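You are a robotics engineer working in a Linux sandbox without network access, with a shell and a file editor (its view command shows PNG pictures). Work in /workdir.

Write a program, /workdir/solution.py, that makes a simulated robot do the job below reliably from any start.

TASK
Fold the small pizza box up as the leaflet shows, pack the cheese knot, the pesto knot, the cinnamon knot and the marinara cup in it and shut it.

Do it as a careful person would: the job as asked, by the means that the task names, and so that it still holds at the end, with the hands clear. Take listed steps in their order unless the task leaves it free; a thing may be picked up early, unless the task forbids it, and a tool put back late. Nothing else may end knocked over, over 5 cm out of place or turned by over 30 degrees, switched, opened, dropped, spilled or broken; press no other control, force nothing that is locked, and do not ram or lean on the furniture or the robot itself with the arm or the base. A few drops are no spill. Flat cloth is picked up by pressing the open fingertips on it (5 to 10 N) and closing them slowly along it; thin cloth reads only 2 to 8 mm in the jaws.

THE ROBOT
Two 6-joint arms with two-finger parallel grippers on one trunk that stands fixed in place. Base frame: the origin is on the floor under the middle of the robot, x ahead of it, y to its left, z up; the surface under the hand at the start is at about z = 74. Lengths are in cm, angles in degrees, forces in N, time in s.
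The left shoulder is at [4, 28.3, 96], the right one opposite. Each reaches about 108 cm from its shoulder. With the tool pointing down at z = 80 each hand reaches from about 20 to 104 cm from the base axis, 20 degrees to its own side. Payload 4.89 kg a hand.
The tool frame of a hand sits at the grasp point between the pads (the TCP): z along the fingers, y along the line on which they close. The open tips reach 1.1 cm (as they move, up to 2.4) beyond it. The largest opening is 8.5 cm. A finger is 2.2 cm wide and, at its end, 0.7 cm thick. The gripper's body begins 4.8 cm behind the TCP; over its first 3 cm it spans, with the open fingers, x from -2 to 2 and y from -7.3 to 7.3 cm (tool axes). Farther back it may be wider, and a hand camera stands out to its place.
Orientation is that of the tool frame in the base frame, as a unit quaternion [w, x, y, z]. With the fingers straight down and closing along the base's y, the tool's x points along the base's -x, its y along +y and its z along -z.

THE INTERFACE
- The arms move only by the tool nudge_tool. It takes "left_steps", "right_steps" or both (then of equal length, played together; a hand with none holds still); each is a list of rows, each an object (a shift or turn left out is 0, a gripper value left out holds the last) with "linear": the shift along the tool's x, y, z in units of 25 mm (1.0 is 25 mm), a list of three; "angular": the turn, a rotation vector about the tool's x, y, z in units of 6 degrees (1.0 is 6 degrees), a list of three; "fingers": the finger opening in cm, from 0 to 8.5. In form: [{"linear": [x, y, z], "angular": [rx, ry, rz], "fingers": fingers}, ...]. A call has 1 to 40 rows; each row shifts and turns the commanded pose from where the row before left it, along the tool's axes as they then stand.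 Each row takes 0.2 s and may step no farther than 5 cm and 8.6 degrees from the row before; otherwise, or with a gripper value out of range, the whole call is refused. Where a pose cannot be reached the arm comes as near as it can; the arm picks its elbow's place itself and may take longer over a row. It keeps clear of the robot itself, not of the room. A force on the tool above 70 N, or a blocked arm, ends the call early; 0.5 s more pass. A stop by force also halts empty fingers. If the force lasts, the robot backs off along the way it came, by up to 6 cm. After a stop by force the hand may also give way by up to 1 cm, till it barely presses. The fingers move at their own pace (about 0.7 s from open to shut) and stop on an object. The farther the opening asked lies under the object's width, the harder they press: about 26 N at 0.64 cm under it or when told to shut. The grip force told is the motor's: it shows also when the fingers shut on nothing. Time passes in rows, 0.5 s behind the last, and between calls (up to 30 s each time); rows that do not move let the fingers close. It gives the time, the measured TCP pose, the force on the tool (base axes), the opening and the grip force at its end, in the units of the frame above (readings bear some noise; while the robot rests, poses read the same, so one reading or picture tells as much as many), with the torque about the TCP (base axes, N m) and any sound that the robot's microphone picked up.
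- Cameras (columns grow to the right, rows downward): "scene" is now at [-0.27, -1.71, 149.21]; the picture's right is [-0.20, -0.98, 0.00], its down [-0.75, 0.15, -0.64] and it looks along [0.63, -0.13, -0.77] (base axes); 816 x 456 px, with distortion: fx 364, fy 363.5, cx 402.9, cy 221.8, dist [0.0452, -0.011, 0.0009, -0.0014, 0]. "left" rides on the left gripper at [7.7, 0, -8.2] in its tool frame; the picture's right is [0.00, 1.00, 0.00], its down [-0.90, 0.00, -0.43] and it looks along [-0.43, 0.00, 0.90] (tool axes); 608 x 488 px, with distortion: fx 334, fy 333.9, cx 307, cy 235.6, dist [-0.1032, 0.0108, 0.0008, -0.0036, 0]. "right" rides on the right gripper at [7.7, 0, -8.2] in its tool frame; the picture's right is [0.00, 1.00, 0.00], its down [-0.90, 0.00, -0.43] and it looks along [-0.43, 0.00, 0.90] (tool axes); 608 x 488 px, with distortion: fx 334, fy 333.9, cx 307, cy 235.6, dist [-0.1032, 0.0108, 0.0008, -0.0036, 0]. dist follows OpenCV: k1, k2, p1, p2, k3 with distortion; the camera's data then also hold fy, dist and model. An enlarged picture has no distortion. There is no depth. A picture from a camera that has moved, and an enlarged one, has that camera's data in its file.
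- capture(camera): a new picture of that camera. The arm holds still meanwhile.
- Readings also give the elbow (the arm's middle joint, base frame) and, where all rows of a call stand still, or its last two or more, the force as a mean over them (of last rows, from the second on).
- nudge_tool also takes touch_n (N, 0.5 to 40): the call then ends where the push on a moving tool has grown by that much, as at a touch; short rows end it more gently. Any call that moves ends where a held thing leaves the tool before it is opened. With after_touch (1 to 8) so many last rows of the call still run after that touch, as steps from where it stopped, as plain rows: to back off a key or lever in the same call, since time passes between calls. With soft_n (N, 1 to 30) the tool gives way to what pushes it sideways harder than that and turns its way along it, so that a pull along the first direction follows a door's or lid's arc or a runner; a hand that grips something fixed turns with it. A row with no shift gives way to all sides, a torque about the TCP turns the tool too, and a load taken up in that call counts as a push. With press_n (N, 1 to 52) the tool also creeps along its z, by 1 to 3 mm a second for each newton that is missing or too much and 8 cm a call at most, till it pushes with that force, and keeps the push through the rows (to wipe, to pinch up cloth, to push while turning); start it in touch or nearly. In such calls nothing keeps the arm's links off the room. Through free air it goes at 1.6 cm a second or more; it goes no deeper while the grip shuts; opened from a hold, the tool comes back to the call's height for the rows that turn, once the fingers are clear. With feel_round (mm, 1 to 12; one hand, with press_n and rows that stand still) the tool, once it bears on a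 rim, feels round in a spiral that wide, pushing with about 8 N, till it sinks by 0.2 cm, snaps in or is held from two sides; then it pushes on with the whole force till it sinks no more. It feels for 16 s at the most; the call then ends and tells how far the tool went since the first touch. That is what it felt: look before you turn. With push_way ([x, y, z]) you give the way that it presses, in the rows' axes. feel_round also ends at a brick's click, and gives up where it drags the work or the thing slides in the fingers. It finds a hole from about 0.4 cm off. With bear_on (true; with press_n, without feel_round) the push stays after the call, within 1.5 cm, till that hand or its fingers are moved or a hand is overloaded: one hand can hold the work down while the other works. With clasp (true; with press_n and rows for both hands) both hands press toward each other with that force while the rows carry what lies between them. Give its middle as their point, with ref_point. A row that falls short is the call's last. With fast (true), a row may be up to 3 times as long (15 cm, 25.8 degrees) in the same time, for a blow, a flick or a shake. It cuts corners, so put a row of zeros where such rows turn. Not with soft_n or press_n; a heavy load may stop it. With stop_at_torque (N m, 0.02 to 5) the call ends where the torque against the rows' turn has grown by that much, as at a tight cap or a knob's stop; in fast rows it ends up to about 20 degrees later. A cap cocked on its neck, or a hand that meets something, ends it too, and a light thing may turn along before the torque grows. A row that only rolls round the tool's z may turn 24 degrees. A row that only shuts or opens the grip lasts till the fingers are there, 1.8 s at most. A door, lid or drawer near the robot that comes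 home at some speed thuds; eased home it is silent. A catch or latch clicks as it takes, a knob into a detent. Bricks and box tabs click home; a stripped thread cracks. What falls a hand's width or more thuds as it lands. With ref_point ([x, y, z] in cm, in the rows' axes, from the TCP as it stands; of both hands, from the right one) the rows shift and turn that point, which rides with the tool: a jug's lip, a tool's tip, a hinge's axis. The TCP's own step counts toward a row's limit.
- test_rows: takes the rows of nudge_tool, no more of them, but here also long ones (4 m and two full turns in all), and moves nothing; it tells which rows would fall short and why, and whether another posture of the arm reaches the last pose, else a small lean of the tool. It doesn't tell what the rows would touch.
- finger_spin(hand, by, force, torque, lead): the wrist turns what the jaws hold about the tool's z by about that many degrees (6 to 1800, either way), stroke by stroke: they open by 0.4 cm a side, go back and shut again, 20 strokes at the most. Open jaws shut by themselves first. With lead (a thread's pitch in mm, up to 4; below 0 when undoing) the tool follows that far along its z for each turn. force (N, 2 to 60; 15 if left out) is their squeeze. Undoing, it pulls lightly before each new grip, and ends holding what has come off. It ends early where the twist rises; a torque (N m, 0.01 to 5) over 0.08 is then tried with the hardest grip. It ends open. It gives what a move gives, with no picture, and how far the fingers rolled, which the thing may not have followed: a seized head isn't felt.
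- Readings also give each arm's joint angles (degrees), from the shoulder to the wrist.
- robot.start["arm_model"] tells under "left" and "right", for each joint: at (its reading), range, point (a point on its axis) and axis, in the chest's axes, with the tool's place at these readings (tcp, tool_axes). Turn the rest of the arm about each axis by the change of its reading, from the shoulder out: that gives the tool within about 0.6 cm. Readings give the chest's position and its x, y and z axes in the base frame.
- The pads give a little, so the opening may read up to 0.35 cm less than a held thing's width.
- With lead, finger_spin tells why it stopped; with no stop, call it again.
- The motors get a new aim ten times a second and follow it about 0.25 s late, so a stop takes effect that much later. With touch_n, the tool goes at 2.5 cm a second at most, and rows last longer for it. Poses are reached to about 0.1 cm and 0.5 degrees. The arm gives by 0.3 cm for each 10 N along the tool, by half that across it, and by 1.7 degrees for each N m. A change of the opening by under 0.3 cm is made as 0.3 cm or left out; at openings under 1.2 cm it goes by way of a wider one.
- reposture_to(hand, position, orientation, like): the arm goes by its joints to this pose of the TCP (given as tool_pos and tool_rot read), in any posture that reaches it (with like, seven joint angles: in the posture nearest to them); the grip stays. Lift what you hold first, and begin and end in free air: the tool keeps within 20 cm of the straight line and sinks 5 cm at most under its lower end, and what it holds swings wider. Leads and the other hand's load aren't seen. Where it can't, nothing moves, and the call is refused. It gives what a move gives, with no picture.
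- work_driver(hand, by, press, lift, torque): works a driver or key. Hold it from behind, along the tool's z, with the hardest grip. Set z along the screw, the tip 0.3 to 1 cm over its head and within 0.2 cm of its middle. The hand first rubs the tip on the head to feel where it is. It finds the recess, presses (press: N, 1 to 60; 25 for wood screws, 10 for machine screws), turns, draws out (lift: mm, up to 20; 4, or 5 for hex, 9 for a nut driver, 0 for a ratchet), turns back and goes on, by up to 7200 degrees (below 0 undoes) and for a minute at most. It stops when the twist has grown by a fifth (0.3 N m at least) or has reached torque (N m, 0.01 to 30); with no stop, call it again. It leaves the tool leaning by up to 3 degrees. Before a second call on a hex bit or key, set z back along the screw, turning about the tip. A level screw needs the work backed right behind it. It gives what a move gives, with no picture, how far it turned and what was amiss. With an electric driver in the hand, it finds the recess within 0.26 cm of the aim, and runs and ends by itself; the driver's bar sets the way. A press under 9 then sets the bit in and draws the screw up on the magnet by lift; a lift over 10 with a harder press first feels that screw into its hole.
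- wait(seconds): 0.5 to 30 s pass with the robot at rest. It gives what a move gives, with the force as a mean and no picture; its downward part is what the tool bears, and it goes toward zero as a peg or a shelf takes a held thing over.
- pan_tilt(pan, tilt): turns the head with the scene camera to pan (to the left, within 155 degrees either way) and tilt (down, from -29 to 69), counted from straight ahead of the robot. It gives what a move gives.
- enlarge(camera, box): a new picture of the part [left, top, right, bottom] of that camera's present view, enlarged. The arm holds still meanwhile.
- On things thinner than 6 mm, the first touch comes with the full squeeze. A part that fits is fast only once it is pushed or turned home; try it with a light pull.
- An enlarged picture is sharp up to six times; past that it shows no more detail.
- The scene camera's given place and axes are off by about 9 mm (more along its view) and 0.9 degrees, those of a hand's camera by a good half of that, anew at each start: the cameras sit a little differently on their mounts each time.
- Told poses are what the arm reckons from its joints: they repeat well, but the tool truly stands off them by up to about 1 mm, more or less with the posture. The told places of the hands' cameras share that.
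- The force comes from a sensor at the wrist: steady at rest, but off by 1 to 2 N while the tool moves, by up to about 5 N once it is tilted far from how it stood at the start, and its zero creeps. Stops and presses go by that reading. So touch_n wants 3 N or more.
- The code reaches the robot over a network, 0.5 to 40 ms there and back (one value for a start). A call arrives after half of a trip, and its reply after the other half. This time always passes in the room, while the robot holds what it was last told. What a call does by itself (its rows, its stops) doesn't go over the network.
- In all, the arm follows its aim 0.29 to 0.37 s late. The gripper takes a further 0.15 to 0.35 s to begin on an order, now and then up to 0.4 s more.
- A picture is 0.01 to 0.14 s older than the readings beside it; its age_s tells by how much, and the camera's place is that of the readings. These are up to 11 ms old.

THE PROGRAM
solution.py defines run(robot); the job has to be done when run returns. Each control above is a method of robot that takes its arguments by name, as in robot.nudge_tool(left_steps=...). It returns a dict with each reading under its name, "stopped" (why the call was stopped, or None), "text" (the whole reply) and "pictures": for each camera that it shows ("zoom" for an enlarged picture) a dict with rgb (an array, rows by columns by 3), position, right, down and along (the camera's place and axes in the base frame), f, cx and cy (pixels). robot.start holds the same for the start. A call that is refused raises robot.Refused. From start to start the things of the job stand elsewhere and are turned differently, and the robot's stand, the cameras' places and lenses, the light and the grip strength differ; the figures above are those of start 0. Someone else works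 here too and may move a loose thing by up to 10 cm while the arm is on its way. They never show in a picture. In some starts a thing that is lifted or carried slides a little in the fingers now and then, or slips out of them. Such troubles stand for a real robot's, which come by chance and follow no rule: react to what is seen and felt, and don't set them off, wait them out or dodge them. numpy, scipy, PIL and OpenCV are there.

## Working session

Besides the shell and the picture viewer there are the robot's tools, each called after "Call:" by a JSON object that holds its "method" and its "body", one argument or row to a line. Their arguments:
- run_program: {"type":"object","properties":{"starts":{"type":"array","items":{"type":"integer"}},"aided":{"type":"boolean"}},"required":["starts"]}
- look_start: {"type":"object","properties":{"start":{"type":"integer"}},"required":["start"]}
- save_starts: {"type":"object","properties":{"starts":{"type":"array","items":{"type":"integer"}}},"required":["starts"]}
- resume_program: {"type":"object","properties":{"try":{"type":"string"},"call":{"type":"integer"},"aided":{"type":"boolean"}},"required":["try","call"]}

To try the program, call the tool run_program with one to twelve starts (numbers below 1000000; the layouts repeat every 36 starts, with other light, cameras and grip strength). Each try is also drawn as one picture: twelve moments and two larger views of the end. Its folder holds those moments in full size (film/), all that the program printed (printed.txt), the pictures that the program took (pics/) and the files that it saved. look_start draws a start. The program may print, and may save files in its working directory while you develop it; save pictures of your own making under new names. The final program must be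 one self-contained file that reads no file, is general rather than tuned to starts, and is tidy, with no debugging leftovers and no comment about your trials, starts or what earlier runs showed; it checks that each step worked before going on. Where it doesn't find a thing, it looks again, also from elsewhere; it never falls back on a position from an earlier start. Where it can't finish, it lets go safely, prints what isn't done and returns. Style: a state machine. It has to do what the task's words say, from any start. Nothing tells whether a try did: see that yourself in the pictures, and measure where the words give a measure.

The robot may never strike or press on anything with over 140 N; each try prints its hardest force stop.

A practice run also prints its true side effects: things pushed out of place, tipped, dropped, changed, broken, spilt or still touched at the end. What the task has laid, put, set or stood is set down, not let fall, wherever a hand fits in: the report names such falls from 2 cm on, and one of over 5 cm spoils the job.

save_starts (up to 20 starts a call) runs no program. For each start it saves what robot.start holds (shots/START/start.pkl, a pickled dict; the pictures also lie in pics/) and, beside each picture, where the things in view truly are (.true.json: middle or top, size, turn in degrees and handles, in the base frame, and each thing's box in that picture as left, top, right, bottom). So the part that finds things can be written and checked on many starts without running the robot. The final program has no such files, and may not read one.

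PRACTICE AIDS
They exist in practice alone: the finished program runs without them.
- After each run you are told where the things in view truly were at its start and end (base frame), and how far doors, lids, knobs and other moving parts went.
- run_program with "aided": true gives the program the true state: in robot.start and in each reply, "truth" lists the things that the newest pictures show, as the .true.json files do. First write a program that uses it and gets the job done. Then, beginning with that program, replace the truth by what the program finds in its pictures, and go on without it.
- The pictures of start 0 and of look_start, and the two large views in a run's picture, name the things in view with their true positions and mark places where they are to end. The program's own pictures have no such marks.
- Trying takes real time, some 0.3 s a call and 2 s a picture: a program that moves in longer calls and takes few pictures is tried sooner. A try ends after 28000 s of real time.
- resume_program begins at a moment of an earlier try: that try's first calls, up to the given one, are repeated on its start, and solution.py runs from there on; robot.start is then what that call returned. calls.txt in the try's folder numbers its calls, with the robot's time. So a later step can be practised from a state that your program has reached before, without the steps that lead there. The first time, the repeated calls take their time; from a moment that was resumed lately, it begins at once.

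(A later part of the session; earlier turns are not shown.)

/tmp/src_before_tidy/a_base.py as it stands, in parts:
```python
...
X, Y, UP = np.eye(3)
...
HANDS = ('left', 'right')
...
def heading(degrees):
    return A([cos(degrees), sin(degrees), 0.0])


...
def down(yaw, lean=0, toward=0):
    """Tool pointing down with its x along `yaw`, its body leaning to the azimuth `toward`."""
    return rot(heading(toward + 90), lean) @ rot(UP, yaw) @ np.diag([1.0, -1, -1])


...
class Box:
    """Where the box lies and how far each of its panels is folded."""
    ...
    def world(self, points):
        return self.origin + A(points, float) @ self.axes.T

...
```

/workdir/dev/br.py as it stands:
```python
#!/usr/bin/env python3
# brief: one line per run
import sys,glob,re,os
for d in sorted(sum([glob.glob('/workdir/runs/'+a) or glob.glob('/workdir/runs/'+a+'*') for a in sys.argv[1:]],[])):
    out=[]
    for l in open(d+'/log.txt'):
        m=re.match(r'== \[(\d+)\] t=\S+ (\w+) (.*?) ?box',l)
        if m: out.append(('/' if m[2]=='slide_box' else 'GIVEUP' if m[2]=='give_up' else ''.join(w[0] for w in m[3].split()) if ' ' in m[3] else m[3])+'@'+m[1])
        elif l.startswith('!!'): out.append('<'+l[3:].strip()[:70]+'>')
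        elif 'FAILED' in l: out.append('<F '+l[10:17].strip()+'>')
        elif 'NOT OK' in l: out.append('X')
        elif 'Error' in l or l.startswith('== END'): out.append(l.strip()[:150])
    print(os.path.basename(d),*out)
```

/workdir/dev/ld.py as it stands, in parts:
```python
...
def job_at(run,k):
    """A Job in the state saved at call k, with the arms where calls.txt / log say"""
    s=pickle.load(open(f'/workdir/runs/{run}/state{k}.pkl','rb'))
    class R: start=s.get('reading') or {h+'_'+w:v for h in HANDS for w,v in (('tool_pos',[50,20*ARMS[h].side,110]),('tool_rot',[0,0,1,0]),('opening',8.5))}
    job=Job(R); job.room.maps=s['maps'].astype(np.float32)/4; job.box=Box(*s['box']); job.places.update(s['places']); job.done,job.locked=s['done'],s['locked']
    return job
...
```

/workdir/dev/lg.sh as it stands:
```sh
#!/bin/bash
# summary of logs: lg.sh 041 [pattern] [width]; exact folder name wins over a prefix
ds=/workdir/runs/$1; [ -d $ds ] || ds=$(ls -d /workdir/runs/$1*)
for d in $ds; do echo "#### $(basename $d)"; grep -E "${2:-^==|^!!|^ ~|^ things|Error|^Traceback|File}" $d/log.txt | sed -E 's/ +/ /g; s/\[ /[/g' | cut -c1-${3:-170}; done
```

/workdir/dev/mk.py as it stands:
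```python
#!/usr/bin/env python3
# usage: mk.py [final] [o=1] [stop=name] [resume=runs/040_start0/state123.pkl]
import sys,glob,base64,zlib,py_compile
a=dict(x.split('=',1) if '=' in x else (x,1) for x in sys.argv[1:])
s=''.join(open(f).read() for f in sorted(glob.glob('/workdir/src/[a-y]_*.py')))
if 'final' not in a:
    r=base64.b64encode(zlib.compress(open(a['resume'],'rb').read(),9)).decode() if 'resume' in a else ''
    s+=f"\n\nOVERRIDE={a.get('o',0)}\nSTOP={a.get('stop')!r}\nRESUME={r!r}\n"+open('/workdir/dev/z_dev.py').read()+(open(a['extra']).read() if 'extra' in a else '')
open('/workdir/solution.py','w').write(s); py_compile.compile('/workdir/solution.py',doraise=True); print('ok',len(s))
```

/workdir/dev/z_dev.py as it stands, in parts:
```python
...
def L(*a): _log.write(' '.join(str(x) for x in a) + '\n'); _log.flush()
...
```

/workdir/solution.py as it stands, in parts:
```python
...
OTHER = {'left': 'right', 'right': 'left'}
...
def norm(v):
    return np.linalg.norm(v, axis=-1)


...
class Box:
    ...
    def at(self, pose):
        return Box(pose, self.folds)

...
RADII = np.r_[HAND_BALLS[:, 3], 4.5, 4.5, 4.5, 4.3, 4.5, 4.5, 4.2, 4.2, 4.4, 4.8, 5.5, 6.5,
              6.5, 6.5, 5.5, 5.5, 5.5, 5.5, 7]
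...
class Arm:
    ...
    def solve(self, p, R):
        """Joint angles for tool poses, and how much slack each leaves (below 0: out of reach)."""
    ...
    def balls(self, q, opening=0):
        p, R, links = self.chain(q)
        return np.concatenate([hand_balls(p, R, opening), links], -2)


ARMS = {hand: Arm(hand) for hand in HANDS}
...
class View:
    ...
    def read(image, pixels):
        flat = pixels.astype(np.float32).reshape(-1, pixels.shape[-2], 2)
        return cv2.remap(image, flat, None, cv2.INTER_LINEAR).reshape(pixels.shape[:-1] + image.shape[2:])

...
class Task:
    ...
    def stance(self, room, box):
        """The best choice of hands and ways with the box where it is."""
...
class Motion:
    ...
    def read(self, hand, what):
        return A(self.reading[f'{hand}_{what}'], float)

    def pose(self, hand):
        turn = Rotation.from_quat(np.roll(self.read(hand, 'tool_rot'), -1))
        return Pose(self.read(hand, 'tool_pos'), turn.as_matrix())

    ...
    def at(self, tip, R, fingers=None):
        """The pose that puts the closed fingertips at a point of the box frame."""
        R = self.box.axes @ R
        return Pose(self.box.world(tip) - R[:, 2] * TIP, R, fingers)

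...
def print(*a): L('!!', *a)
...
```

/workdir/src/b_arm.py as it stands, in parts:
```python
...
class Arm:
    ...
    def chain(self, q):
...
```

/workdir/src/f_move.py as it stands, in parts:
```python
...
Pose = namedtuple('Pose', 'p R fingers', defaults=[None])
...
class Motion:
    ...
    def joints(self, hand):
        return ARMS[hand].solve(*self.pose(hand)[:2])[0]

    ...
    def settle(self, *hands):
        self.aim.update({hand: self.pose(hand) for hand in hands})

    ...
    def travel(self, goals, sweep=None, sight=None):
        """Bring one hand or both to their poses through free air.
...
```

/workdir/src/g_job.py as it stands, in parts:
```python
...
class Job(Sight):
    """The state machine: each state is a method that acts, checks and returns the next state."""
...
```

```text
truly, at the start (base frame, cm): small pizza box middle [78.0, -23.2, 74.1], turned 166.0 degrees; cheese knot middle [82.9, 13.7, 75.7], turned -44.0 degrees; small pizza box inside top [77.9, -23.4, 74.3], turned 166.0 degrees; pesto knot middle [89.0, 7.9, 75.7], turned 6.0 degrees; cinnamon knot middle [88.7, 19.8, 75.7], turned 56.0 degrees; marinara cup middle [94.8, 14.0, 75.7], turned -44.0 degrees; small pizza box right back ear middle [63.7, -32.2, 74.1], turned to 0.0 degrees (shut 90.0, open 0.0); small pizza box right side middle [66.6, -20.4, 74.1], turned to 0.0 degrees (shut 90.0, open 0.0); small pizza box right lid wing middle [61.7, -44.2, 74.1], turned to 0.0 degrees (shut 90.0, open 0.0); small pizza box back wall middle [75.0, -35.1, 74.1], turned to -0.0 degrees (shut 90.0, open 0.0); small pizza box right front ear middle [69.5, -8.5, 74.1], turned to -0.0 degrees (shut 90.0, open 0.0); small pizza box lid middle [72.2, -46.5, 74.1], turned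 to 0.0 degrees (shut 90.0, open 0.0); small pizza box front wall middle [80.9, -11.4, 74.1], turned to -0.0 degrees (shut 90.0, open 0.0); small pizza box left back ear middle [86.4, -37.9, 74.1], turned to 0.0 degrees (shut 90.0, open 0.0); small pizza box wall top middle [81.6, -8.6, 74.1], turned to -0.0 degrees (shut 90.0, open 0.0); small pizza box left side middle [89.3, -26.1, 74.1], turned to 0.0 degrees (shut 90.0, open 0.0)
truly, at the end (base frame, cm): small pizza box middle [71.6, -12.9, 74.1], turned -175.0 degrees; cheese knot middle [68.5, -16.7, 75.6], turned -61.0 degrees; small pizza box inside top [71.6, -13.1, 74.3], turned -175.0 degrees; pesto knot middle [75.4, -16.2, 75.6], turned 12.0 degrees; cinnamon knot middle [67.8, -10.2, 75.6], turned 61.0 degrees; marinara cup middle [74.5, -9.5, 75.6], turned -29.0 degrees; small pizza box wall top middle [70.7, -3.6, 79.2], turned to 92.0 degrees (shut 90.0, open 0.0); small pizza box front wall middle [70.7, -3.3, 76.7], turned to 89.5 degrees (shut 90.0, open 0.0); small pizza box lid flap middle [70.8, -4.4, 77.1], turned to 87.5 degrees (shut 90.0, open 0.0); small pizza box inner wall middle [70.8, -4.0, 76.7], turned to 87.2 degrees (shut 90.0, open 0.0); small pizza box lid middle [71.6, -13.6, 79.2], turned to 92.2 degrees (shut 90.0, open 0.0); small pizza box left lid wing middle [80.2, -12.5, 77.2], turned to 91.5 degrees (shut 90.0, open 0.0); small pizza box left side middle [80.7, -12.1, 76.7], turned to 90.6 degrees (shut 90.0, open 0.0); small pizza box left back ear middle [78.6, -21.6, 76.7], turned to 91.2 degrees (shut 90.0, open 0.0); small pizza box back wall middle [72.4, -22.6, 76.7], turned to 87.8 degrees (shut 90.0, open 0.0); small pizza box right lid wing middle [62.9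, -14.0, 77.2], turned to 90.5 degrees (shut 90.0, open 0.0)
truly, parts that move: small pizza box right back ear turns from 90 (shut) to 0 (open) degrees: 0 at the start, -62.2 to 164.9 on the way, 92.1 at the end; small pizza box right side turns from 90 (shut) to 0 (open) degrees: 0 at the start, 0 to 155.9 on the way, 89.7 at the end; small pizza box right lid wing turns from 90 (shut) to 0 (open) degrees: 0 at the start, 0 to 156.2 on the way, 90.5 at the end; small pizza box back wall turns from 90 (shut) to 0 (open) degrees: -0 at the start, -0.1 to 90.6 on the way, 87.8 at the end; small pizza box right front ear turns from 90 (shut) to 0 (open) degrees: -0 at the start, -62.2 to 164.4 on the way, 89.6 at the end; small pizza box lid turns from 90 (shut) to 0 (open) degrees: 0 at the start, -1.5 to 92.2 on the way, 92.2 at the end; small pizza box front wall turns from 90 (shut) to 0 (open) degrees: -0 at the start, -0 to 90.5 on the way, 89.5 at the end; small pizza box left back ear turns from 90 (shut) to 0 (open) degrees: 0 at the start, -68.9 to 161.8 on the way, 91.2 at the end

start 222: the program ran to its end; ended at 1164 s after 491 calls; force stops 0; side effects: none; picture: runs/060_start222/film.png
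truly, at the start (base frame, cm): small pizza box middle [71.8, -9.4, 74.1], turned -118.0 degrees; cheese knot middle [43.9, 20.3, 75.7], turned -73.0 degrees; small pizza box inside top [72.0, -9.5, 74.3], turned -118.0 degrees; pesto knot middle [46.4, 12.3, 75.7], turned -23.0 degrees; cinnamon knot middle [52.0, 22.7, 75.7], turned 27.0 degrees; marinara cup middle [54.4, 14.7, 75.7], turned -73.0 degrees; small pizza box right side middle [66.3, -19.8, 74.1], turned to 0.0 degrees (shut 90.0, open 0.0); small pizza box right front ear middle [55.5, -14.0, 74.1], turned to -0.0 degrees (shut 90.0, open 0.0); small pizza box right back ear middle [77.1, -25.5, 74.1], turned to 0.0 degrees (shut 90.0, open 0.0); small pizza box front wall middle [61.1, -3.7, 74.1], turned to -0.0 degrees (shut 90.0, open 0.0); small pizza box back wall middle [82.6, -15.2, 74.1], turned to -0.0 degrees (shut 90.0, open 0.0); small pizza box wall top middle [58.5, -2.3, 74.1], turned to -0.0 degrees (shut 90.0, open 0.0); small pizza box inner wall middle [56.0, -1.0, 74.1], turned to -0.0 degrees (shut 90.0, open 0.0); small pizza box left side middle [77.4, 0.9, 74.1], turned to 0.0 degrees (shut 90.0, open 0.0); small pizza box left front ear middle [66.6, 6.7, 74.1], turned to -0.0 degrees (shut 90.0, open 0.0); small pizza box left back ear middle [88.1, -4.8, 74.1], turned to 0.0 degrees (shut 90.0, open 0.0)
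truly, at the end (base frame, cm): small pizza box inside top [75.5, -12.1, 74.3], turned -170.0 degrees; small pizza box lid middle [75.6, -12.7, 79.3], turned to 92.2 degrees (shut 90.0, open 0.0); small pizza box right lid wing middle [67.0, -13.9, 77.2], turned to 91.6 degrees (shut 90.0, open 0.0); small pizza box wall top middle [73.8, -2.8, 79.3], turned to 90.4 degrees (shut 90.0, open 0.0); small pizza box right side middle [66.4, -13.6, 76.7], turned to 89.6 degrees (shut 90.0, open 0.0); small pizza box lid flap middle [73.9, -3.6, 77.2], turned to 87.5 degrees (shut 90.0, open 0.0); small pizza box back wall middle [77.2, -21.6, 76.7], turned to 87.7 degrees (shut 90.0, open 0.0); small pizza box inner wall middle [73.8, -3.2, 76.7], turned to 88.8 degrees (shut 90.0, open 0.0); small pizza box front wall middle [73.7, -2.5, 76.7], turned to 89.4 degrees (shut 90.0, open 0.0); small pizza box left lid wing middle [84.0, -10.8, 77.2], turned to 91.6 degrees (shut 90.0, open 0.0); small pizza box left side middle [84.4, -10.3, 76.7], turned to 90.9 degrees (shut 90.0, open 0.0); box leaflet middle [104.8, 6.0, 87.3], turned -37.0 degrees
truly, parts that move: small pizza box right side turns from 90 (shut) to 0 (open) degrees: 0 at the start, 0 to 154.9 on the way, 89.6 at the end; small pizza box right front ear turns from 90 (shut) to 0 (open) degrees: -0 at the start, -58.9 to 159.9 on the way, 89.6 at the end; small pizza box right back ear turns from 90 (shut) to 0 (open) degrees: 0 at the start, -58.9 to 162.9 on the way, 91.3 at the end; small pizza box front wall turns from 90 (shut) to 0 (open) degrees: -0 at the start, -0.1 to 90.5 on the way, 89.4 at the end; small pizza box back wall turns from 90 (shut) to 0 (open) degrees: -0 at the start, -0.4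 to 90.6 on the way, 87.7 at the end; small pizza box wall top turns from 90 (shut) to 0 (open) degrees: -0 at the start, -0.1 to 97.4 on the way, 90.4 at the end; small pizza box inner wall turns from 90 (shut) to 0 (open) degrees: -0 at the start, -1.1 to 108.2 on the way, 88.8 at the end; small pizza box left side turns from 90 (shut) to 0 (open) degrees: 0 at the start, 0 to 157.9 on the way, 90.9 at the end

start 223: the program ran to its end; ended at 1134 s after 471 calls; force stops 0; side effects: none; picture: runs/060_start223/film.png
truly, at the start (base frame, cm): small pizza box middle [50.4, -53.0, 74.1], turned -170.0 degrees; cheese knot middle [62.0, -10.8, 75.7], turned 176.0 degrees; small pizza box inside top [50.5, -53.1, 74.3], turned -170.0 degrees; pesto knot middle [53.7, -10.2, 75.7], turned -134.0 degrees; cinnamon knot middle [61.5, -19.1, 75.7], turned -84.0 degrees; marinara cup middle [53.1, -18.6, 75.7], turned 176.0 degrees; small pizza box right side middle [38.9, -55.0, 74.1], turned to 0.0 degrees (shut 90.0, open 0.0); small pizza box right front ear middle [36.8, -43.0, 74.1], turned to -0.0 degrees (shut 90.0, open 0.0); small pizza box front wall middle [48.3, -40.9, 74.1], turned to -0.0 degrees (shut 90.0, open 0.0); small pizza box right back ear middle [41.1, -67.0, 74.1], turned to 0.0 degrees (shut 90.0, open 0.0); small pizza box back wall middle [52.6, -65.0, 74.1], turned to -0.0 degrees (shut 90.0, open 0.0); small pizza box wall top middle [47.8, -38.1, 74.1], turned to -0.0 degrees (shut 90.0, open 0.0); small pizza box inner wall middle [47.3, -35.3, 74.1], turned to -0.0 degrees (shut 90.0, open 0.0); small pizza box left side middle [62.0, -50.9, 74.1], turned to 0.0 degrees (shut 90.0, open 0.0); order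 tray middle [57.6, -14.7, 74.6], turned 176.0 degrees; small pizza box left front ear middle [59.8, -38.8, 74.1], turned to -0.0 degrees (shut 90.0, open 0.0)
truly, at the end (base frame, cm): small pizza box middle [43.3, -53.7, 74.1], turned -170.0 degrees; cheese knot middle [40.6, -58.0, 75.6], turned 164.0 degrees; small pizza box inside top [43.4, -53.9, 74.3], turned -170.0 degrees; pesto knot middle [47.3, -56.8, 75.6], turned -144.0 degrees; cinnamon knot middle [39.5, -51.0, 75.6], turned -92.0 degrees; marinara cup middle [46.2, -50.2, 75.6], turned -173.0 degrees; small pizza box wall top middle [41.8, -44.5, 79.3], turned to 90.3 degrees (shut 90.0, open 0.0); small pizza box front wall middle [41.7, -44.2, 76.7], turned to 89.4 degrees (shut 90.0, open 0.0); small pizza box inner wall middle [41.8, -44.9, 76.7], turned to 88.9 degrees (shut 90.0, open 0.0); small pizza box lid flap middle [41.9, -45.3, 76.5], turned to 85.8 degrees (shut 90.0, open 0.0); small pizza box lid middle [43.4, -54.4, 78.9], turned to 94.0 degrees (shut 90.0, open 0.0); small pizza box left lid wing middle [52.0, -52.7, 76.9], turned to 89.8 degrees (shut 90.0, open 0.0); small pizza box left side middle [52.3, -52.2, 76.7], turned to 91.2 degrees (shut 90.0, open 0.0); small pizza box left back ear middle [51.0, -61.7, 76.6], turned to 93.7 degrees (shut 90.0, open 0.0); small pizza box back wall middle [45.0, -63.3, 76.7], turned to 88.0 degrees (shut 90.0, open 0.0); small pizza box right lid wing middle [34.8, -55.6, 76.9], turned to 90.7 degrees (shut 90.0, open 0.0)
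truly, parts that move: small pizza box right side turns from 90 (shut) to 0 (open) degrees: 0 at the start, 0 to 157.1 on the way, 90.6 at the end; small pizza box right front ear turns from 90 (shut) to 0 (open) degrees: -0 at the start, -65.9 to 162.5 on the way, 89.6 at the end; small pizza box front wall turns from 90 (shut) to 0 (open) degrees: -0 at the start, -0 to 89.8 on the way, 89.4 at the end; small pizza box right back ear turns from 90 (shut) to 0 (open) degrees: 0 at the start, -65.8 to 165.1 on the way, 93.1 at the end; small pizza box back wall turns from 90 (shut) to 0 (open) degrees: -0 at the start, -0.8 to 90.6 on the way, 88 at the end; small pizza box wall top turns from 90 (shut) to 0 (open) degrees: -0 at the start, -0 to 97.2 on the way, 90.3 at the end; small pizza box inner wall turns from 90 (shut) to 0 (open) degrees: -0 at the start, -0 to 104.9 on the way, 88.9 at the end; small pizza box left side turns from 90 (shut) to 0 (open) degrees: 0 at the start, 0 to 158.8 on the way, 91.2 at the end
```

```bash
cd /workdir && python3 dev/br.py 060 | sed -E 's/ == END.*//' | cut -c1-520; dev/lg.sh 060_start218 '' 150 | tail -50
```

```text
060_start212 ls@25 /@50 rs@60 rfe@84 /@101 lfe@110 lbe@127 rbe@145 fw@163 iw@186 /@224 lw@234 flap@258 rw@282 /@305 lift@316 raise@333 ck@349 pk@372 ck@394 mc@417 shut@433
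060_start213 /@26 rs@37 /@61 ls@71 rbe@99 lbe@117 rfe@135 lfe@153 fw@170 iw@197 flap@235 /@259 rw@268 /@293 lw@303 /@328 lift@338 raise@355 ck@371 pk@397 ck@417 mc@444 shut@462
060_start214 ls@26 rs@55 rfe@79 lfe@96 rbe@114 lbe@132 fw@150 /@173 iw@183 flap@222 rw@245 /@269 lw@279 lift@304 raise@321 ck@337 pk@368 ck@389 mc@419 shut@436
060_start215 rs@25 /@49 ls@60 lfe@84 rfe@102 lbe@121 rbe@139 fw@157 iw@181 /@219 rw@230 lw@255 flap@279 /@303 lift@314 raise@331 ck@347 pk@378 ck@403 mc@428 shut@445
060_start216 rs@23 ls@50 rfe@75 lfe@92 rbe@109 /@127 lbe@136 fw@154 /@176 iw@187 rw@224 /@249 flap@260 lw@284 lift@307 raise@325 ck@341 pk@364 ck@386 mc@413 shut@428
060_start217 rs@25 /@52 ls@61 rfe@90 lfe@107 rbe@125 /@143 lbe@152 fw@170 /@192 iw@203 /@242 lw@253 rw@278 /@303 flap@314 lift@339 raise@356 ck@372 /@396 pk@405 ck@427 mc@453 shut@469
060_start218 /@19 ls@30 rs@55 /@81 lfe@91 rbe@108 rfe@125 lbe@142 <fold ear: an arm fell short of its pose> lbe@156 <fold ear: an arm fell short of its pose> /@170 lbe@180 fw@198 /@222 iw@232 <roll front: an arm fell short of its pose> <recover: an arm fell short of its pose> <recover: an arm fell short of its pose> <recover: an arm fell short of its pose> <recover: an arm fell short of its pose> <recover: an arm fell short of its pose> <recover: an arm fell short of its pose> <recover: an arm fell short of its pos
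060_start219 rs@22 /@47 ls@57 rfe@80 <F locate> <fold ear: the box is not where it was> rfe@86 lbe@104 lfe@122 /@139 rbe@149 fw@167 iw@190 rw@228 flap@254 /@277 lw@286 /@311 lift@321 raise@338 ck@353 pk@381 ck@405 mc@424 shut@439
060_start220 rs@24 /@50 ls@59 rbe@82 rfe@100 lbe@117 lfe@135 fw@152 /@174 iw@186 lw@225 rw@251 flap@275 lift@300 /@320 raise@330 ck@346 pk@374 ck@398 mc@429 shut@446
060_start221 rs@24 /@50 ls@59 rfe@88 lfe@106 lbe@124 rbe@142 fw@160 iw@184 flap@223 lw@247 /@270 rw@280 lift@305 raise@322 /@338 ck@349 pk@373 ck@394 mc@420 shut@437
060_start222 /@24 ls@35 /@60 rs@70 rfe@95 rbe@112 /@130 lfe@142 lbe@160 fw@177 iw@201 lw@239 /@264 rw@274 flap@299 /@323 lift@335 raise@352 ck@368 pk@397 ck@424 mc@452 shut@468
060_start223 rs@27 ls@52 rbe@81 rfe@99 lbe@116 /@134 lfe@144 fw@161 iw@186 rw@223 /@248 lw@257 flap@283 lift@307 /@326 raise@337 ck@352 pk@374 ck@400 mc@433 shut@449
 ~ judge left front ear ok
== [108] t=267.3 fold_ear right back ear box [46.97 -59.61 23.03]
 ~ [113] locate err [-0.08 -0.01 -0.44] 
 ~ [126] inspect err [-0.24 -0.14 -0.17] RBE 93/93
 ~ judge right back ear ok
== [125] t=311.7 fold_ear right front ear box [46.43 -59.92 21.83]
 ~ [130] locate err [-0.25 0.14 -0.29] 
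 ~ [143] inspect err [-0.23 -0.09 0.42] RFE 93/92
 ~ judge right front ear ok
== [142] t=356.2 fold_ear left back ear box [45.92 -60.17 20.42]
 ~ [147] locate err [-0.11 0.02 0.63] 
!! fold ear: an arm fell short of its pose
 ~ [157] inspect err [-0.24 -0.04 0.34] LBE -39/-36
== [156] t=387.0 fold_ear left back ear box [45.88 -60.02 20.34]
 ~ [161] locate err [-0.14 0.01 0.61] 
!! fold ear: an arm fell short of its pose
 ~ [171] inspect err [-0.23 -0.04 0.3 ] LBE -39/-36
== [170] t=418.3 slide_box box [45.9 -60.02 20.3 ]
 ~ [173] locate err [-0.68 0.02 0.48] 
 ~ [181] inspect err [0.04 0.12 0.33] 
== [180] t=450.8 fold_ear left back ear box [39.82 -51.2 160.33]
 ~ [185] locate err [-0.18 0.02 0.07] 
 ~ [199] inspect err [0.17 -0.01 0.36] LBE 91/93
 ~ judge left back ear ok
== [198] t=497.7 crease_front front wall box [39.84 -50.93 160.36]
 ~ [203] locate err [0.05 -0.22 0.09] 
 ~ [223] inspect err [0.12 0.21 0.23] FW 38/47 WT 50/51 IW 32/16
 ~ judge front wall ok
== [222] t=558.9 slide_box box [39.72 -51.45 160.23]
 ~ [226] locate err [0.07 0.13 0.01] 
 ~ [233] inspect err [0.13 -0.07 0.36] 
== [232] t=588.2 roll_front inner wall box [33.46 -30.33 220.36]
 ~ [237] locate err [0.22 0.11 0.21] 
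!! roll front: an arm fell short of its pose
!! recover: an arm fell short of its pose
!! recover: an arm fell short of its pose
!! recover: an arm fell short of its pose
!! recover: an arm fell short of its pose
!! recover: an arm fell short of its pose
!! recover: an arm fell short of its pose
!! recover: an arm fell short of its pose
!! recover: an arm fell short of its pose
!! recover: an arm fell short of its pose
!! recover: an arm fell short of its pose
!! recover: an arm fell short of its pose
!! recover: an arm fell short of its pose
!! recover: an arm fell short of its pose
!! recover: an arm fell short of its pose
!! Not done: inner wall, right wing, left wing, flap, lift, raise, cheese knot, pesto knot, cinnamon knot, marinara cup, shut
== END t=646.7 calls 271 cpu 16 [33.6 -30.3 -140. ] FW=46 WT=50 IW=16 RFE=89 RBE=93 LBE=93
```

```bash
cd /workdir && grep -E "^  \[(14[3-9]|15[0-3]|23[3-9]|24[0-8])\]" runs/060_start218/log.txt | sed -E 's/ +/ /g; s/\[ /[/g' | cut -c1-420
```

```text
 [144] t=359.8 r n13 tip [-14.47 8.96 12.06] F [-0.22 -0.02 0.4 ] op 0.0 gf 11.9 | [46.1 -60. 20. ] RS=91 RBE=93 LS=86 LFE=97 LBE=-36
 [145] t=362.4 l n9 tip [6.07 30.51 12.02] F [1.53 -0.46 -0.9 ] op 0.0 gf 19.0 | [46.1 -60. 20. ] RBE=93 LS=86 LFE=97 LBE=-36
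 [148] t=367.7 l n4 tip [3.99 27.09 1.89] F [1.16 0.53 -0.5 ] op 0.0 gf 18.8 | [46.1 -60. 20. ] RBE=93 LS=86 LFE=97 LBE=-36
 [149] t=369.4 l n8 tip [3.99 27.06 0.67] F [0.78 -0.19 1.2 ] op 0.0 gf 12.9 stopped in row 6 (left hand): the force on the tool changed by as much as was asked; the commanded pose now lies on the row's line, as far along as th | [46.1 -60. 20. ] RBE=93 LS=86 LFE=97 LBE=-36
 [150] t=371.6 l n7 tip [3.99 27.07 0.62] F [-1.24 0.68 19.3 ] op 0.0 gf 12.9 | [46.1 -60. 20. ] RBE=93 LS=86 LFE=97 LBE=-36
 [151] t=376.2 r n4 tip [-14.41 9.04 2.25] F [0.11 0.28 0.4 ] op 0.0 gf 12.1 | [46.1 -60. 20. ] RBE=93 LS=86 LFE=97 LBE=-36
 [152] t=377.5 r n35 tip [-13.76 10.43 2.19] F [0.16 -0.7 -0.4 ] op 0.0 gf 12.3 right hand out of reach, approached as far as the arm can: row 3 (row 3: the arm would meet the robot's body; short by 1.0 cm and 0.0 degrees) | [46.1 -60. 20. ] RBE=93 LS=86 LFE=97 LBE=-36
 [153] t=380.4 r n6 tip [-13.75 10.35 12.22] F [-0.56 0.21 -0.2 ] op 0.0 gf 12.4 | [46.1 -60. 20. ] RBE=93 LS=86 LFE=97 LBE=-36
 [234] t=591.0 r n9 tip [-0.13 -20.04 12.06] F [-0.45 0.25 -0.9 ] op 4.52 gf 0.0 | [33.6 -30.3 -140. ] FW=46 WT=50 IW=16 RS=90 RFE=89 RBE=93 LS=90 LFE=90 LBE=93
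 [235] t=596.3 l n23 tip [-8.57 13.03 12.02] F [-0.98 0.7 1.9 ] op 0.0 gf 18.6 | [33.6 -30.3 -140. ] FW=46 WT=50 IW=16 RFE=89 RBE=93 LS=90 LFE=90 LBE=93
 [238] t=602.9 l n5 tip [-0.09 18.01 2.21] F [-1.98 0.76 0.8 ] op 0.0 gf 18.7 | [33.6 -30.3 -140. ] FW=46 WT=50 IW=16 RBE=93 LFE=90 LBE=93
 [239] t=604.8 l n8 tip [-0.1 18.02 1.03] F [-1.32 0.46 2.7 ] op 0.0 gf 13.7 stopped in row 7 (left hand): the force on the tool changed by as much as was asked; the commanded pose now lies on the row's line, as far along as th | [33.6 -30.3 -140. ] FW=46 WT=50 IW=16 RBE=93 LFE=90 LBE=93
 [240] t=606.9 l n7 tip [-0.09 18.01 0.99] F [3.11 1.82 18.8 ] op 0.0 gf 13.4 | [33.6 -30.3 -140. ] FW=46 WT=50 IW=16 RFE=89 RBE=93 LBE=93
 [241] t=609.4 r n4 tip [-0.02 -20.2 8.13] F [0.61 -0.52 -0.1 ] op 4.52 gf 0.0 right hand out of reach, approached as far as the arm can: row 3 (row 3: the arm would meet the other arm; short by 2.5 cm and 0.0 degrees) | [33.6 -30.3 -140. ] FW=46 WT=50 IW=16 RFE=89 RBE=93 LBE=93
 [242] t=611.5 r n4 tip [-0.02 -20.11 8.15] F [0.34 -0.68 0.1 ] op 6.52 gf 0.1 | [33.6 -30.3 -140. ] FW=46 WT=50 IW=16 RFE=89 RBE=93 LBE=93
 [243] t=612.4 r n4 tip [-0.02 -20.11 8.15] F [0.39 -0.46 -0.1 ] op 6.52 gf 0.0 right hand out of reach, approached as far as the arm can: row 1 (row 1: the arm would meet the other arm; short by 0.5 cm and 0.0 degrees) | [33.6 -30.3 -140. ] FW=46 WT=50 IW=16 RFE=89 RBE=93 LBE=93
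 [244] t=614.3 r n4 tip [-0.01 -20.14 8.16] F [0.41 -0.6 0. ] op 8.51 gf 0.0 | [33.6 -30.3 -140. ] FW=46 WT=50 IW=16 RFE=89 RBE=93 LBE=93
 [245] t=615.2 r n4 tip [0. -20.13 8.16] F [0.33 -0.54 0. ] op 8.51 gf 0.1 right hand out of reach, approached as far as the arm can: row 1 (row 1: the arm would meet the other arm; short by 0.5 cm and 0.0 degrees) | [33.6 -30.3 -140. ] FW=46 WT=50 IW=16 RFE=89 RBE=93 LBE=93
 [246] t=616.7 r n4 tip [-0.01 -20.14 8.16] F [0.26 -0.62 -0.1 ] op 8.51 gf 0.2 | [33.6 -30.3 -140. ] FW=46 WT=50 IW=16 RFE=89 RBE=93 LBE=93
 [247] t=617.6 r n4 tip [-0.01 -20.14 8.16] F [-0.02 -0.64 0.1 ] op 8.51 gf 0.1 right hand out of reach, approached as far as the arm can: row 1 (row 1: the arm would meet the other arm; short by 0.5 cm and 0.0 degrees) | [33.6 -30.3 -140. ] FW=46 WT=50 IW=16 RFE=89 RBE=93 LBE=93
 [248] t=619.2 r n4 tip [-0.01 -20.14 8.16] F [0.25 -0.48 -0.1 ] op 8.51 gf 0.1 | [33.6 -30.3 -140. ] FW=46 WT=50 IW=16 RFE=89 RBE=93 LBE=93
```

```bash
cd /workdir && cat > /tmp/a.py <<'EOF'
exec(open('/workdir/dev/ld.py').read())
def show(job,hand,pose):
    q,s=ARMS[hand].solve(pose.p,pose.R); return q,s
job=job_at('060_start218',232); task=[t for g in job.groups for t in g if t.name=='inner wall'][0]
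m,w,way,hold=task.stance(job.room,job.box); print(m,w)
o=OTHER[w]; qh,_=show(job,o,job.at(*hold[0])); print('holder',qh,job.at(*hold[0]).p)
for z in (12,10,8.13,3.5):
    P=job.at((0,-20,z),way[0][1]); q,s=show(job,w,P); a,b=ARMS[w].balls(q,4.5),ARMS[o].balls(qh,0)
    G=norm(a[:,None]-b)-RADII[:,None]-RADII
    idx=np.argsort(G,axis=None)[:4]; print(z,P.p,q,s,[(int(i//len(RADII)),int(i%len(RADII)),round(float(G.flat[i]),1)) for i in idx])
job=job_at('060_start218',142); task=[t for g in job.groups for t in g if t.name=='left back ear'][0]
m,w,way,hold=task.stance(job.room,job.box); print(m,w)
for tip in ((-14.41,9.04,2.25),(-13.76,10.43,2.19)):
    P=job.at(tip,way[0][1]); q,s=show(job,w,P); print(P.p,q,s); 
print(np.c_[np.arange(len(RADII)),ARMS[w].balls(q),RADII][[0,8,10,12,15,16,17,18,19,20,21,22,23,28,29,30,35]])
EOF
python3 /tmp/a.py; grep -l "test_rows" dev/*.py runs/*/solution.py | head
```

```text
1.2619708079800187 right
holder [ 47.62  67.84  54.79 145.54  53.78 125.57] [ 45.65 -42.55  76.8 ]
12 [ 19.98 -14.47  88.23] [ 53.14  -9.37 141.24 127.27 109.48  13.57] 9.587736228825406 [(15, 30, 2.9), (16, 30, 2.9), (14, 30, 4.5), (13, 30, 6.5)]
10 [ 19.98 -14.47  86.23] [ 53.14  -6.31 142.89 131.98 109.48  13.57] 9.036898657323965 [(16, 30, 2.9), (15, 30, 3.2), (14, 30, 5.2), (16, 31, 7.4)]
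8.13 [ 19.98 -14.47  84.36] [ 53.14  -3.11 144.28 136.57 109.48  13.57] 8.573392054000323 [(16, 30, 3.0), (15, 30, 3.7), (14, 30, 6.1), (16, 31, 7.2)]
3.5 [ 19.98 -14.47  79.73] [ 53.14   6.19 146.98 148.57 109.48  13.57] 7.672089485568847 [(16, 30, 4.5), (15, 30, 5.8), (16, 31, 7.5), (15, 31, 8.7)]
0.8193740397071991 right
[ 29.26 -56.72  78.62] [-61.46  -3.15 158.45 155.31  90.     8.12] 0.8113043196096363
[ 29.38 -55.19  78.56] [-59.37  -4.16 159.51 155.35  90.    10.21] 0.0863597587506959
[[  0.    29.38 -55.19  77.26   1.1 ]
 [  8.    29.38 -55.19  87.06   3.8 ]
 [ 10.    26.52 -47.51  87.76   2.2 ]
 [ 12.    31.13 -59.88  89.56   2.2 ]
 [ 15.    29.38 -55.19 102.56   4.8 ]
 [ 16.    29.38 -55.19 105.56   4.5 ]
 [ 17.    26.84 -50.89 102.76   4.5 ]
 [ 18.    24.29 -46.59 102.76   4.5 ]
 [ 19.    22.76 -44.   102.76   4.5 ]
 [ 20.    18.35 -50.1  102.76   4.3 ]
 [ 21.    12.76 -53.41 102.76   4.5 ]
 [ 22.    11.04 -54.43 102.76   4.5 ]
 [ 23.    11.37 -51.07 108.7    4.2 ]
 [ 28.     4.43 -39.34 138.39   6.5 ]
 [ 29.    10.45 -35.78 138.39   6.5 ]
 [ 30.    16.3  -32.31 138.39   6.5 ]
 [ 35.    17.87 -34.97  96.     7.  ]]
dev/x1.py
runs/043_start30/solution.py
runs/048_start16/solution.py
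```

```bash
cd /workdir && cat dev/x1.py; ls runs/043_start30 runs/048_start16 | head -30; grep -n "test_rows" runs/048_start16/solution.py | head -3; tail -c 1500 runs/048_start16/log.txt
```

```text
def experiment(self):
    r=self.robot; h='right'
    # reach near the body
    for z in (76.4,88):
      for az in (30,0,-40,-70):
        out=[]
        for yaw in (0,90,180,270):
            lim=None
            for rad in (30,28,26,24):
                goal=Pose(A([6+rad*cos(az),-42+rad*sin(az),z]),down(az+yaw))
                q,sl=ARMS[h].solve(goal.p,goal.R)
                if abs(q[5])>172: lim='roll'; break
                path=joined([self.joints(h),ARMS[h].solve(goal.p+(0,0,8)+heading(az)*10,goal.R)[0],q])[::12]
                p,R,_=ARMS[h].chain(path); P=[self.aim[h]]+[Pose(a,b) for a,b in zip(p,R)]+[goal]
                t=r.r.test_rows(right_steps=[row_between(a,b) for a,b in zip(P,P[1:])])['text']
                if 'short' in t and 'would meet' in t: lim=f"{rad} q{np.round(q)} {t[t.index('would meet'):][:52]}"; break
            out.append(f'{yaw}:{lim}')
        L('reach',z,az,*out)
    def touch(tag,R,op):
        tip=A([35.1,-37.9,74]); P=lambda z:Pose(tip+UP*z-R[:,2]*TIP,R,op)
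        self.settle(h); self.go(h,[P(0.6)],rest=2); self.settle(h)
        try:
            self.go(h,[P(0.1),P(-0.25)],step=0.25,rest=6); L('OK',tag,self.read(h,'force'),self.pose(h).p)
        except Trouble as e: L('SPIKE',tag,str(e)[:30])
        self.settle(h); self.go(h,[P(1)]); self.settle(h)
    for yaw in (165,-15):
        R=down(yaw)
        if ARMS[h].solve(A([35.1,-37.9,77]),R)[1]<0: L('skip',yaw); continue
        self.travel({h:Pose(A([35.1,-37.9,86]),R,0)})
        for k in range(2):
            touch(f'{yaw} flat',R,0); touch(f'{yaw} open',R,0.4); touch(f'{yaw} lean2',down(yaw,2,yaw),0); touch(f'{yaw} lean2s',down(yaw,2,yaw+90),0)
        self.rise(h)
Job.choose=experiment
runs/043_start30:
calls.txt
film
film.png
log.txt
looks.pkl
pics
printed.txt
solution.py

runs/048_start16:
calls.txt
film
film.png
log.txt
pics
printed.txt
solution.py
6:    r = robot.test_rows(left_steps=[{'linear': [0, 0, 0.01]}]); L(r.keys(), r['text'][:300])
10:            r = robot.capture(camera='left') if 'left_opening' not in probe else robot.test_rows(left_steps=[{'linear': [0, 0, 0.01]}])
dict_keys(['stopped', 'text', 'every row is in reach', 'truth', 'pictures']) every row is in reach
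order 4.3 51.9 5.31 0.1 stopped in row 1 (left hand): the held thing left the tool; the commanded pose is now the measured one
```

```bash
cd /workdir && cat > dev/x_self.py <<'EOF'

def experiment(self):
    r = self.robot.r; rng = np.random.default_rng(SEED); out = []; t0 = time.time()
    park = {h: Pose(ARMS[h].base + 45 * heading(55 * ARMS[h].side) + 22 * UP, down(180 + 55 * ARMS[h].side), OPEN) for h in HANDS}
    self.travel(park); self.settle(*HANDS)
    q0 = {h: self.joints(h) for h in HANDS}
    tasks = [t for g in self.groups for t in g if isinstance(t, Task)]
    while len(out) < COUNT and time.time() - t0 < 1500:
        task = tasks[rng.integers(len(tasks))]; w = HANDS[rng.integers(2)]; o = OTHER[w]
        box = Box([rng.uniform(25, 85), rng.uniform(-70, 25), rng.uniform(-180, 180)])
        i, j = rng.integers(len(task.work.ways)), rng.integers(len(task.hold.ways))
        qw, sw = ARMS[w].solve(box.world(task.work.p[i]), box.axes @ task.work.R[i])
        qh, sh = ARMS[o].solve(box.world(task.hold.p[j, 0]), box.axes @ task.hold.R[j, 0])
        k = rng.integers(len(qw))
        if sh < 0 or sw[k] < 0: continue
        raw = lambda a, b: (norm(a[..., :, None, :] - b[..., None, :, :]) - RADII[:, None] - RADII).min((-1, -2))
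        hb = ARMS[o].balls(qh, OPEN)
        g = raw(ARMS[w].balls(qw[k], OPEN), hb)
        near = min(norm(ARMS[h].chain(q)[0][:2] - ARMS[h].base[:2]) for h, q in ((w, qw[k]), (o, qh))) < 34
        if not (-4 < g < 4 or (near and rng.random() < 0.15 and g > 4)): continue
        P = {}
        n1, n2 = 14, 26
        P[o] = np.r_[np.linspace(q0[o], qh, n1 + 1), [qh] * n2]
        s = 1 - (1 - np.linspace(0, 1, n2 + 1)[1:]) ** 1.6
        P[w] = np.r_[[q0[w]] * (n1 + 1), q0[w] + np.outer(s, qw[k] - q0[w])]
        gaps = raw(ARMS[w].balls(P[w], OPEN), ARMS[o].balls(P[o], OPEN))
        if gaps[:-8].min() < 0: continue
        rows = {}
        for h in HANDS:
            p, R, _ = ARMS[h].chain(P[h]); poses = list(map(Pose, p, R)); rows[h + '_steps'] = list(map(row_between, poses, poses[1:]))
        try: text = r.test_rows(**rows)['text']
        except r.Refused as e: text = 'REFUSED ' + str(e)
        out.append((task.name, w, P, OPEN, text))
        if len(out) < 12: L(task.name, w, gaps[-12:].round(1), text[:500])
        if len(out) % 20 == 0: pickle.dump(out, open('self.pkl', 'wb'))
    pickle.dump(out, open('self.pkl', 'wb')); L('n', len(out), time.time() - t0)
Job.find_blank = experiment
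SEED, COUNT, OPEN = 1, 40, 0
EOF
python3 dev/mk.py o=0 extra=dev/x_self.py
```

```text
ok 105260
```

Call:
{"method": "run_program", "body": {
  "starts": [0],
  "aided": true
}}

```text
start 0: the program ran to its end; ended at 9 s after 42 calls; force stops 0; side effects: none; picture: runs/061_start0/film.png
truly, at the start (base frame, cm): small pizza box middle [78.5, -23.0, 74.1], turned -136.0 degrees; cheese knot middle [51.6, 12.8, 75.7], turned -92.0 degrees; small pizza box inside top [78.6, -23.1, 74.3], turned -136.0 degrees; pesto knot middle [51.3, 4.4, 75.7], turned -42.0 degrees; cinnamon knot middle [60.0, 12.6, 75.7], turned 8.0 degrees; marinara cup middle [59.7, 4.2, 75.7], turned -92.0 degrees; small pizza box right front ear middle [61.6, -22.2, 74.1], turned to -0.0 degrees (shut 90.0, open 0.0); order tray middle [55.6, 8.5, 74.6], turned -92.0 degrees; small pizza box inner wall middle [66.1, -10.0, 74.1], turned to 0.0 degrees (shut 90.0, open 0.0); small pizza box wall top middle [68.1, -12.1, 74.1], turned to -0.0 degrees (shut 90.0, open 0.0); small pizza box front wall middle [70.1, -14.1, 74.1], turned to -0.0 degrees (shut 90.0, open 0.0); small pizza box right side middle [70.0, -31.1, 74.1], turned to 0.0 degrees (shut 90.0, open 0.0); small pizza box left front ear middle [78.5, -6.1, 74.1], turned to -0.0 degrees (shut 90.0, open 0.0)
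truly, at the end (base frame, cm): small pizza box middle [78.5, -23.0, 74.1], turned -136.0 degrees; cheese knot middle [51.6, 12.8, 75.7], turned -92.0 degrees; small pizza box inside top [78.6, -23.1, 74.3], turned -136.0 degrees; pesto knot middle [51.3, 4.4, 75.7], turned -42.0 degrees; cinnamon knot middle [60.0, 12.6, 75.7], turned 8.0 degrees; marinara cup middle [59.7, 4.2, 75.7], turned -92.0 degrees
truly, parts that move: small pizza box right front ear turns from 90 (shut) to 0 (open) degrees: -0 at the start, -0 to -0 on the way, -0 at the end; small pizza box inner wall turns from 90 (shut) to 0 (open) degrees: 0 at the start, 0 to 0 on the way, 0 at the end; small pizza box wall top turns from 90 (shut) to 0 (open) degrees: -0 at the start, -0 to -0 on the way, -0 at the end; small pizza box front wall turns from 90 (shut) to 0 (open) degrees: -0 at the start, -0 to -0 on the way, -0 at the end; small pizza box right side turns from 90 (shut) to 0 (open) degrees: 0 at the start, 0 to 0 on the way, 0 at the end; small pizza box left front ear turns from 90 (shut) to 0 (open) degrees: -0 at the start, -0 to -0 on the way, -0 at the end
```

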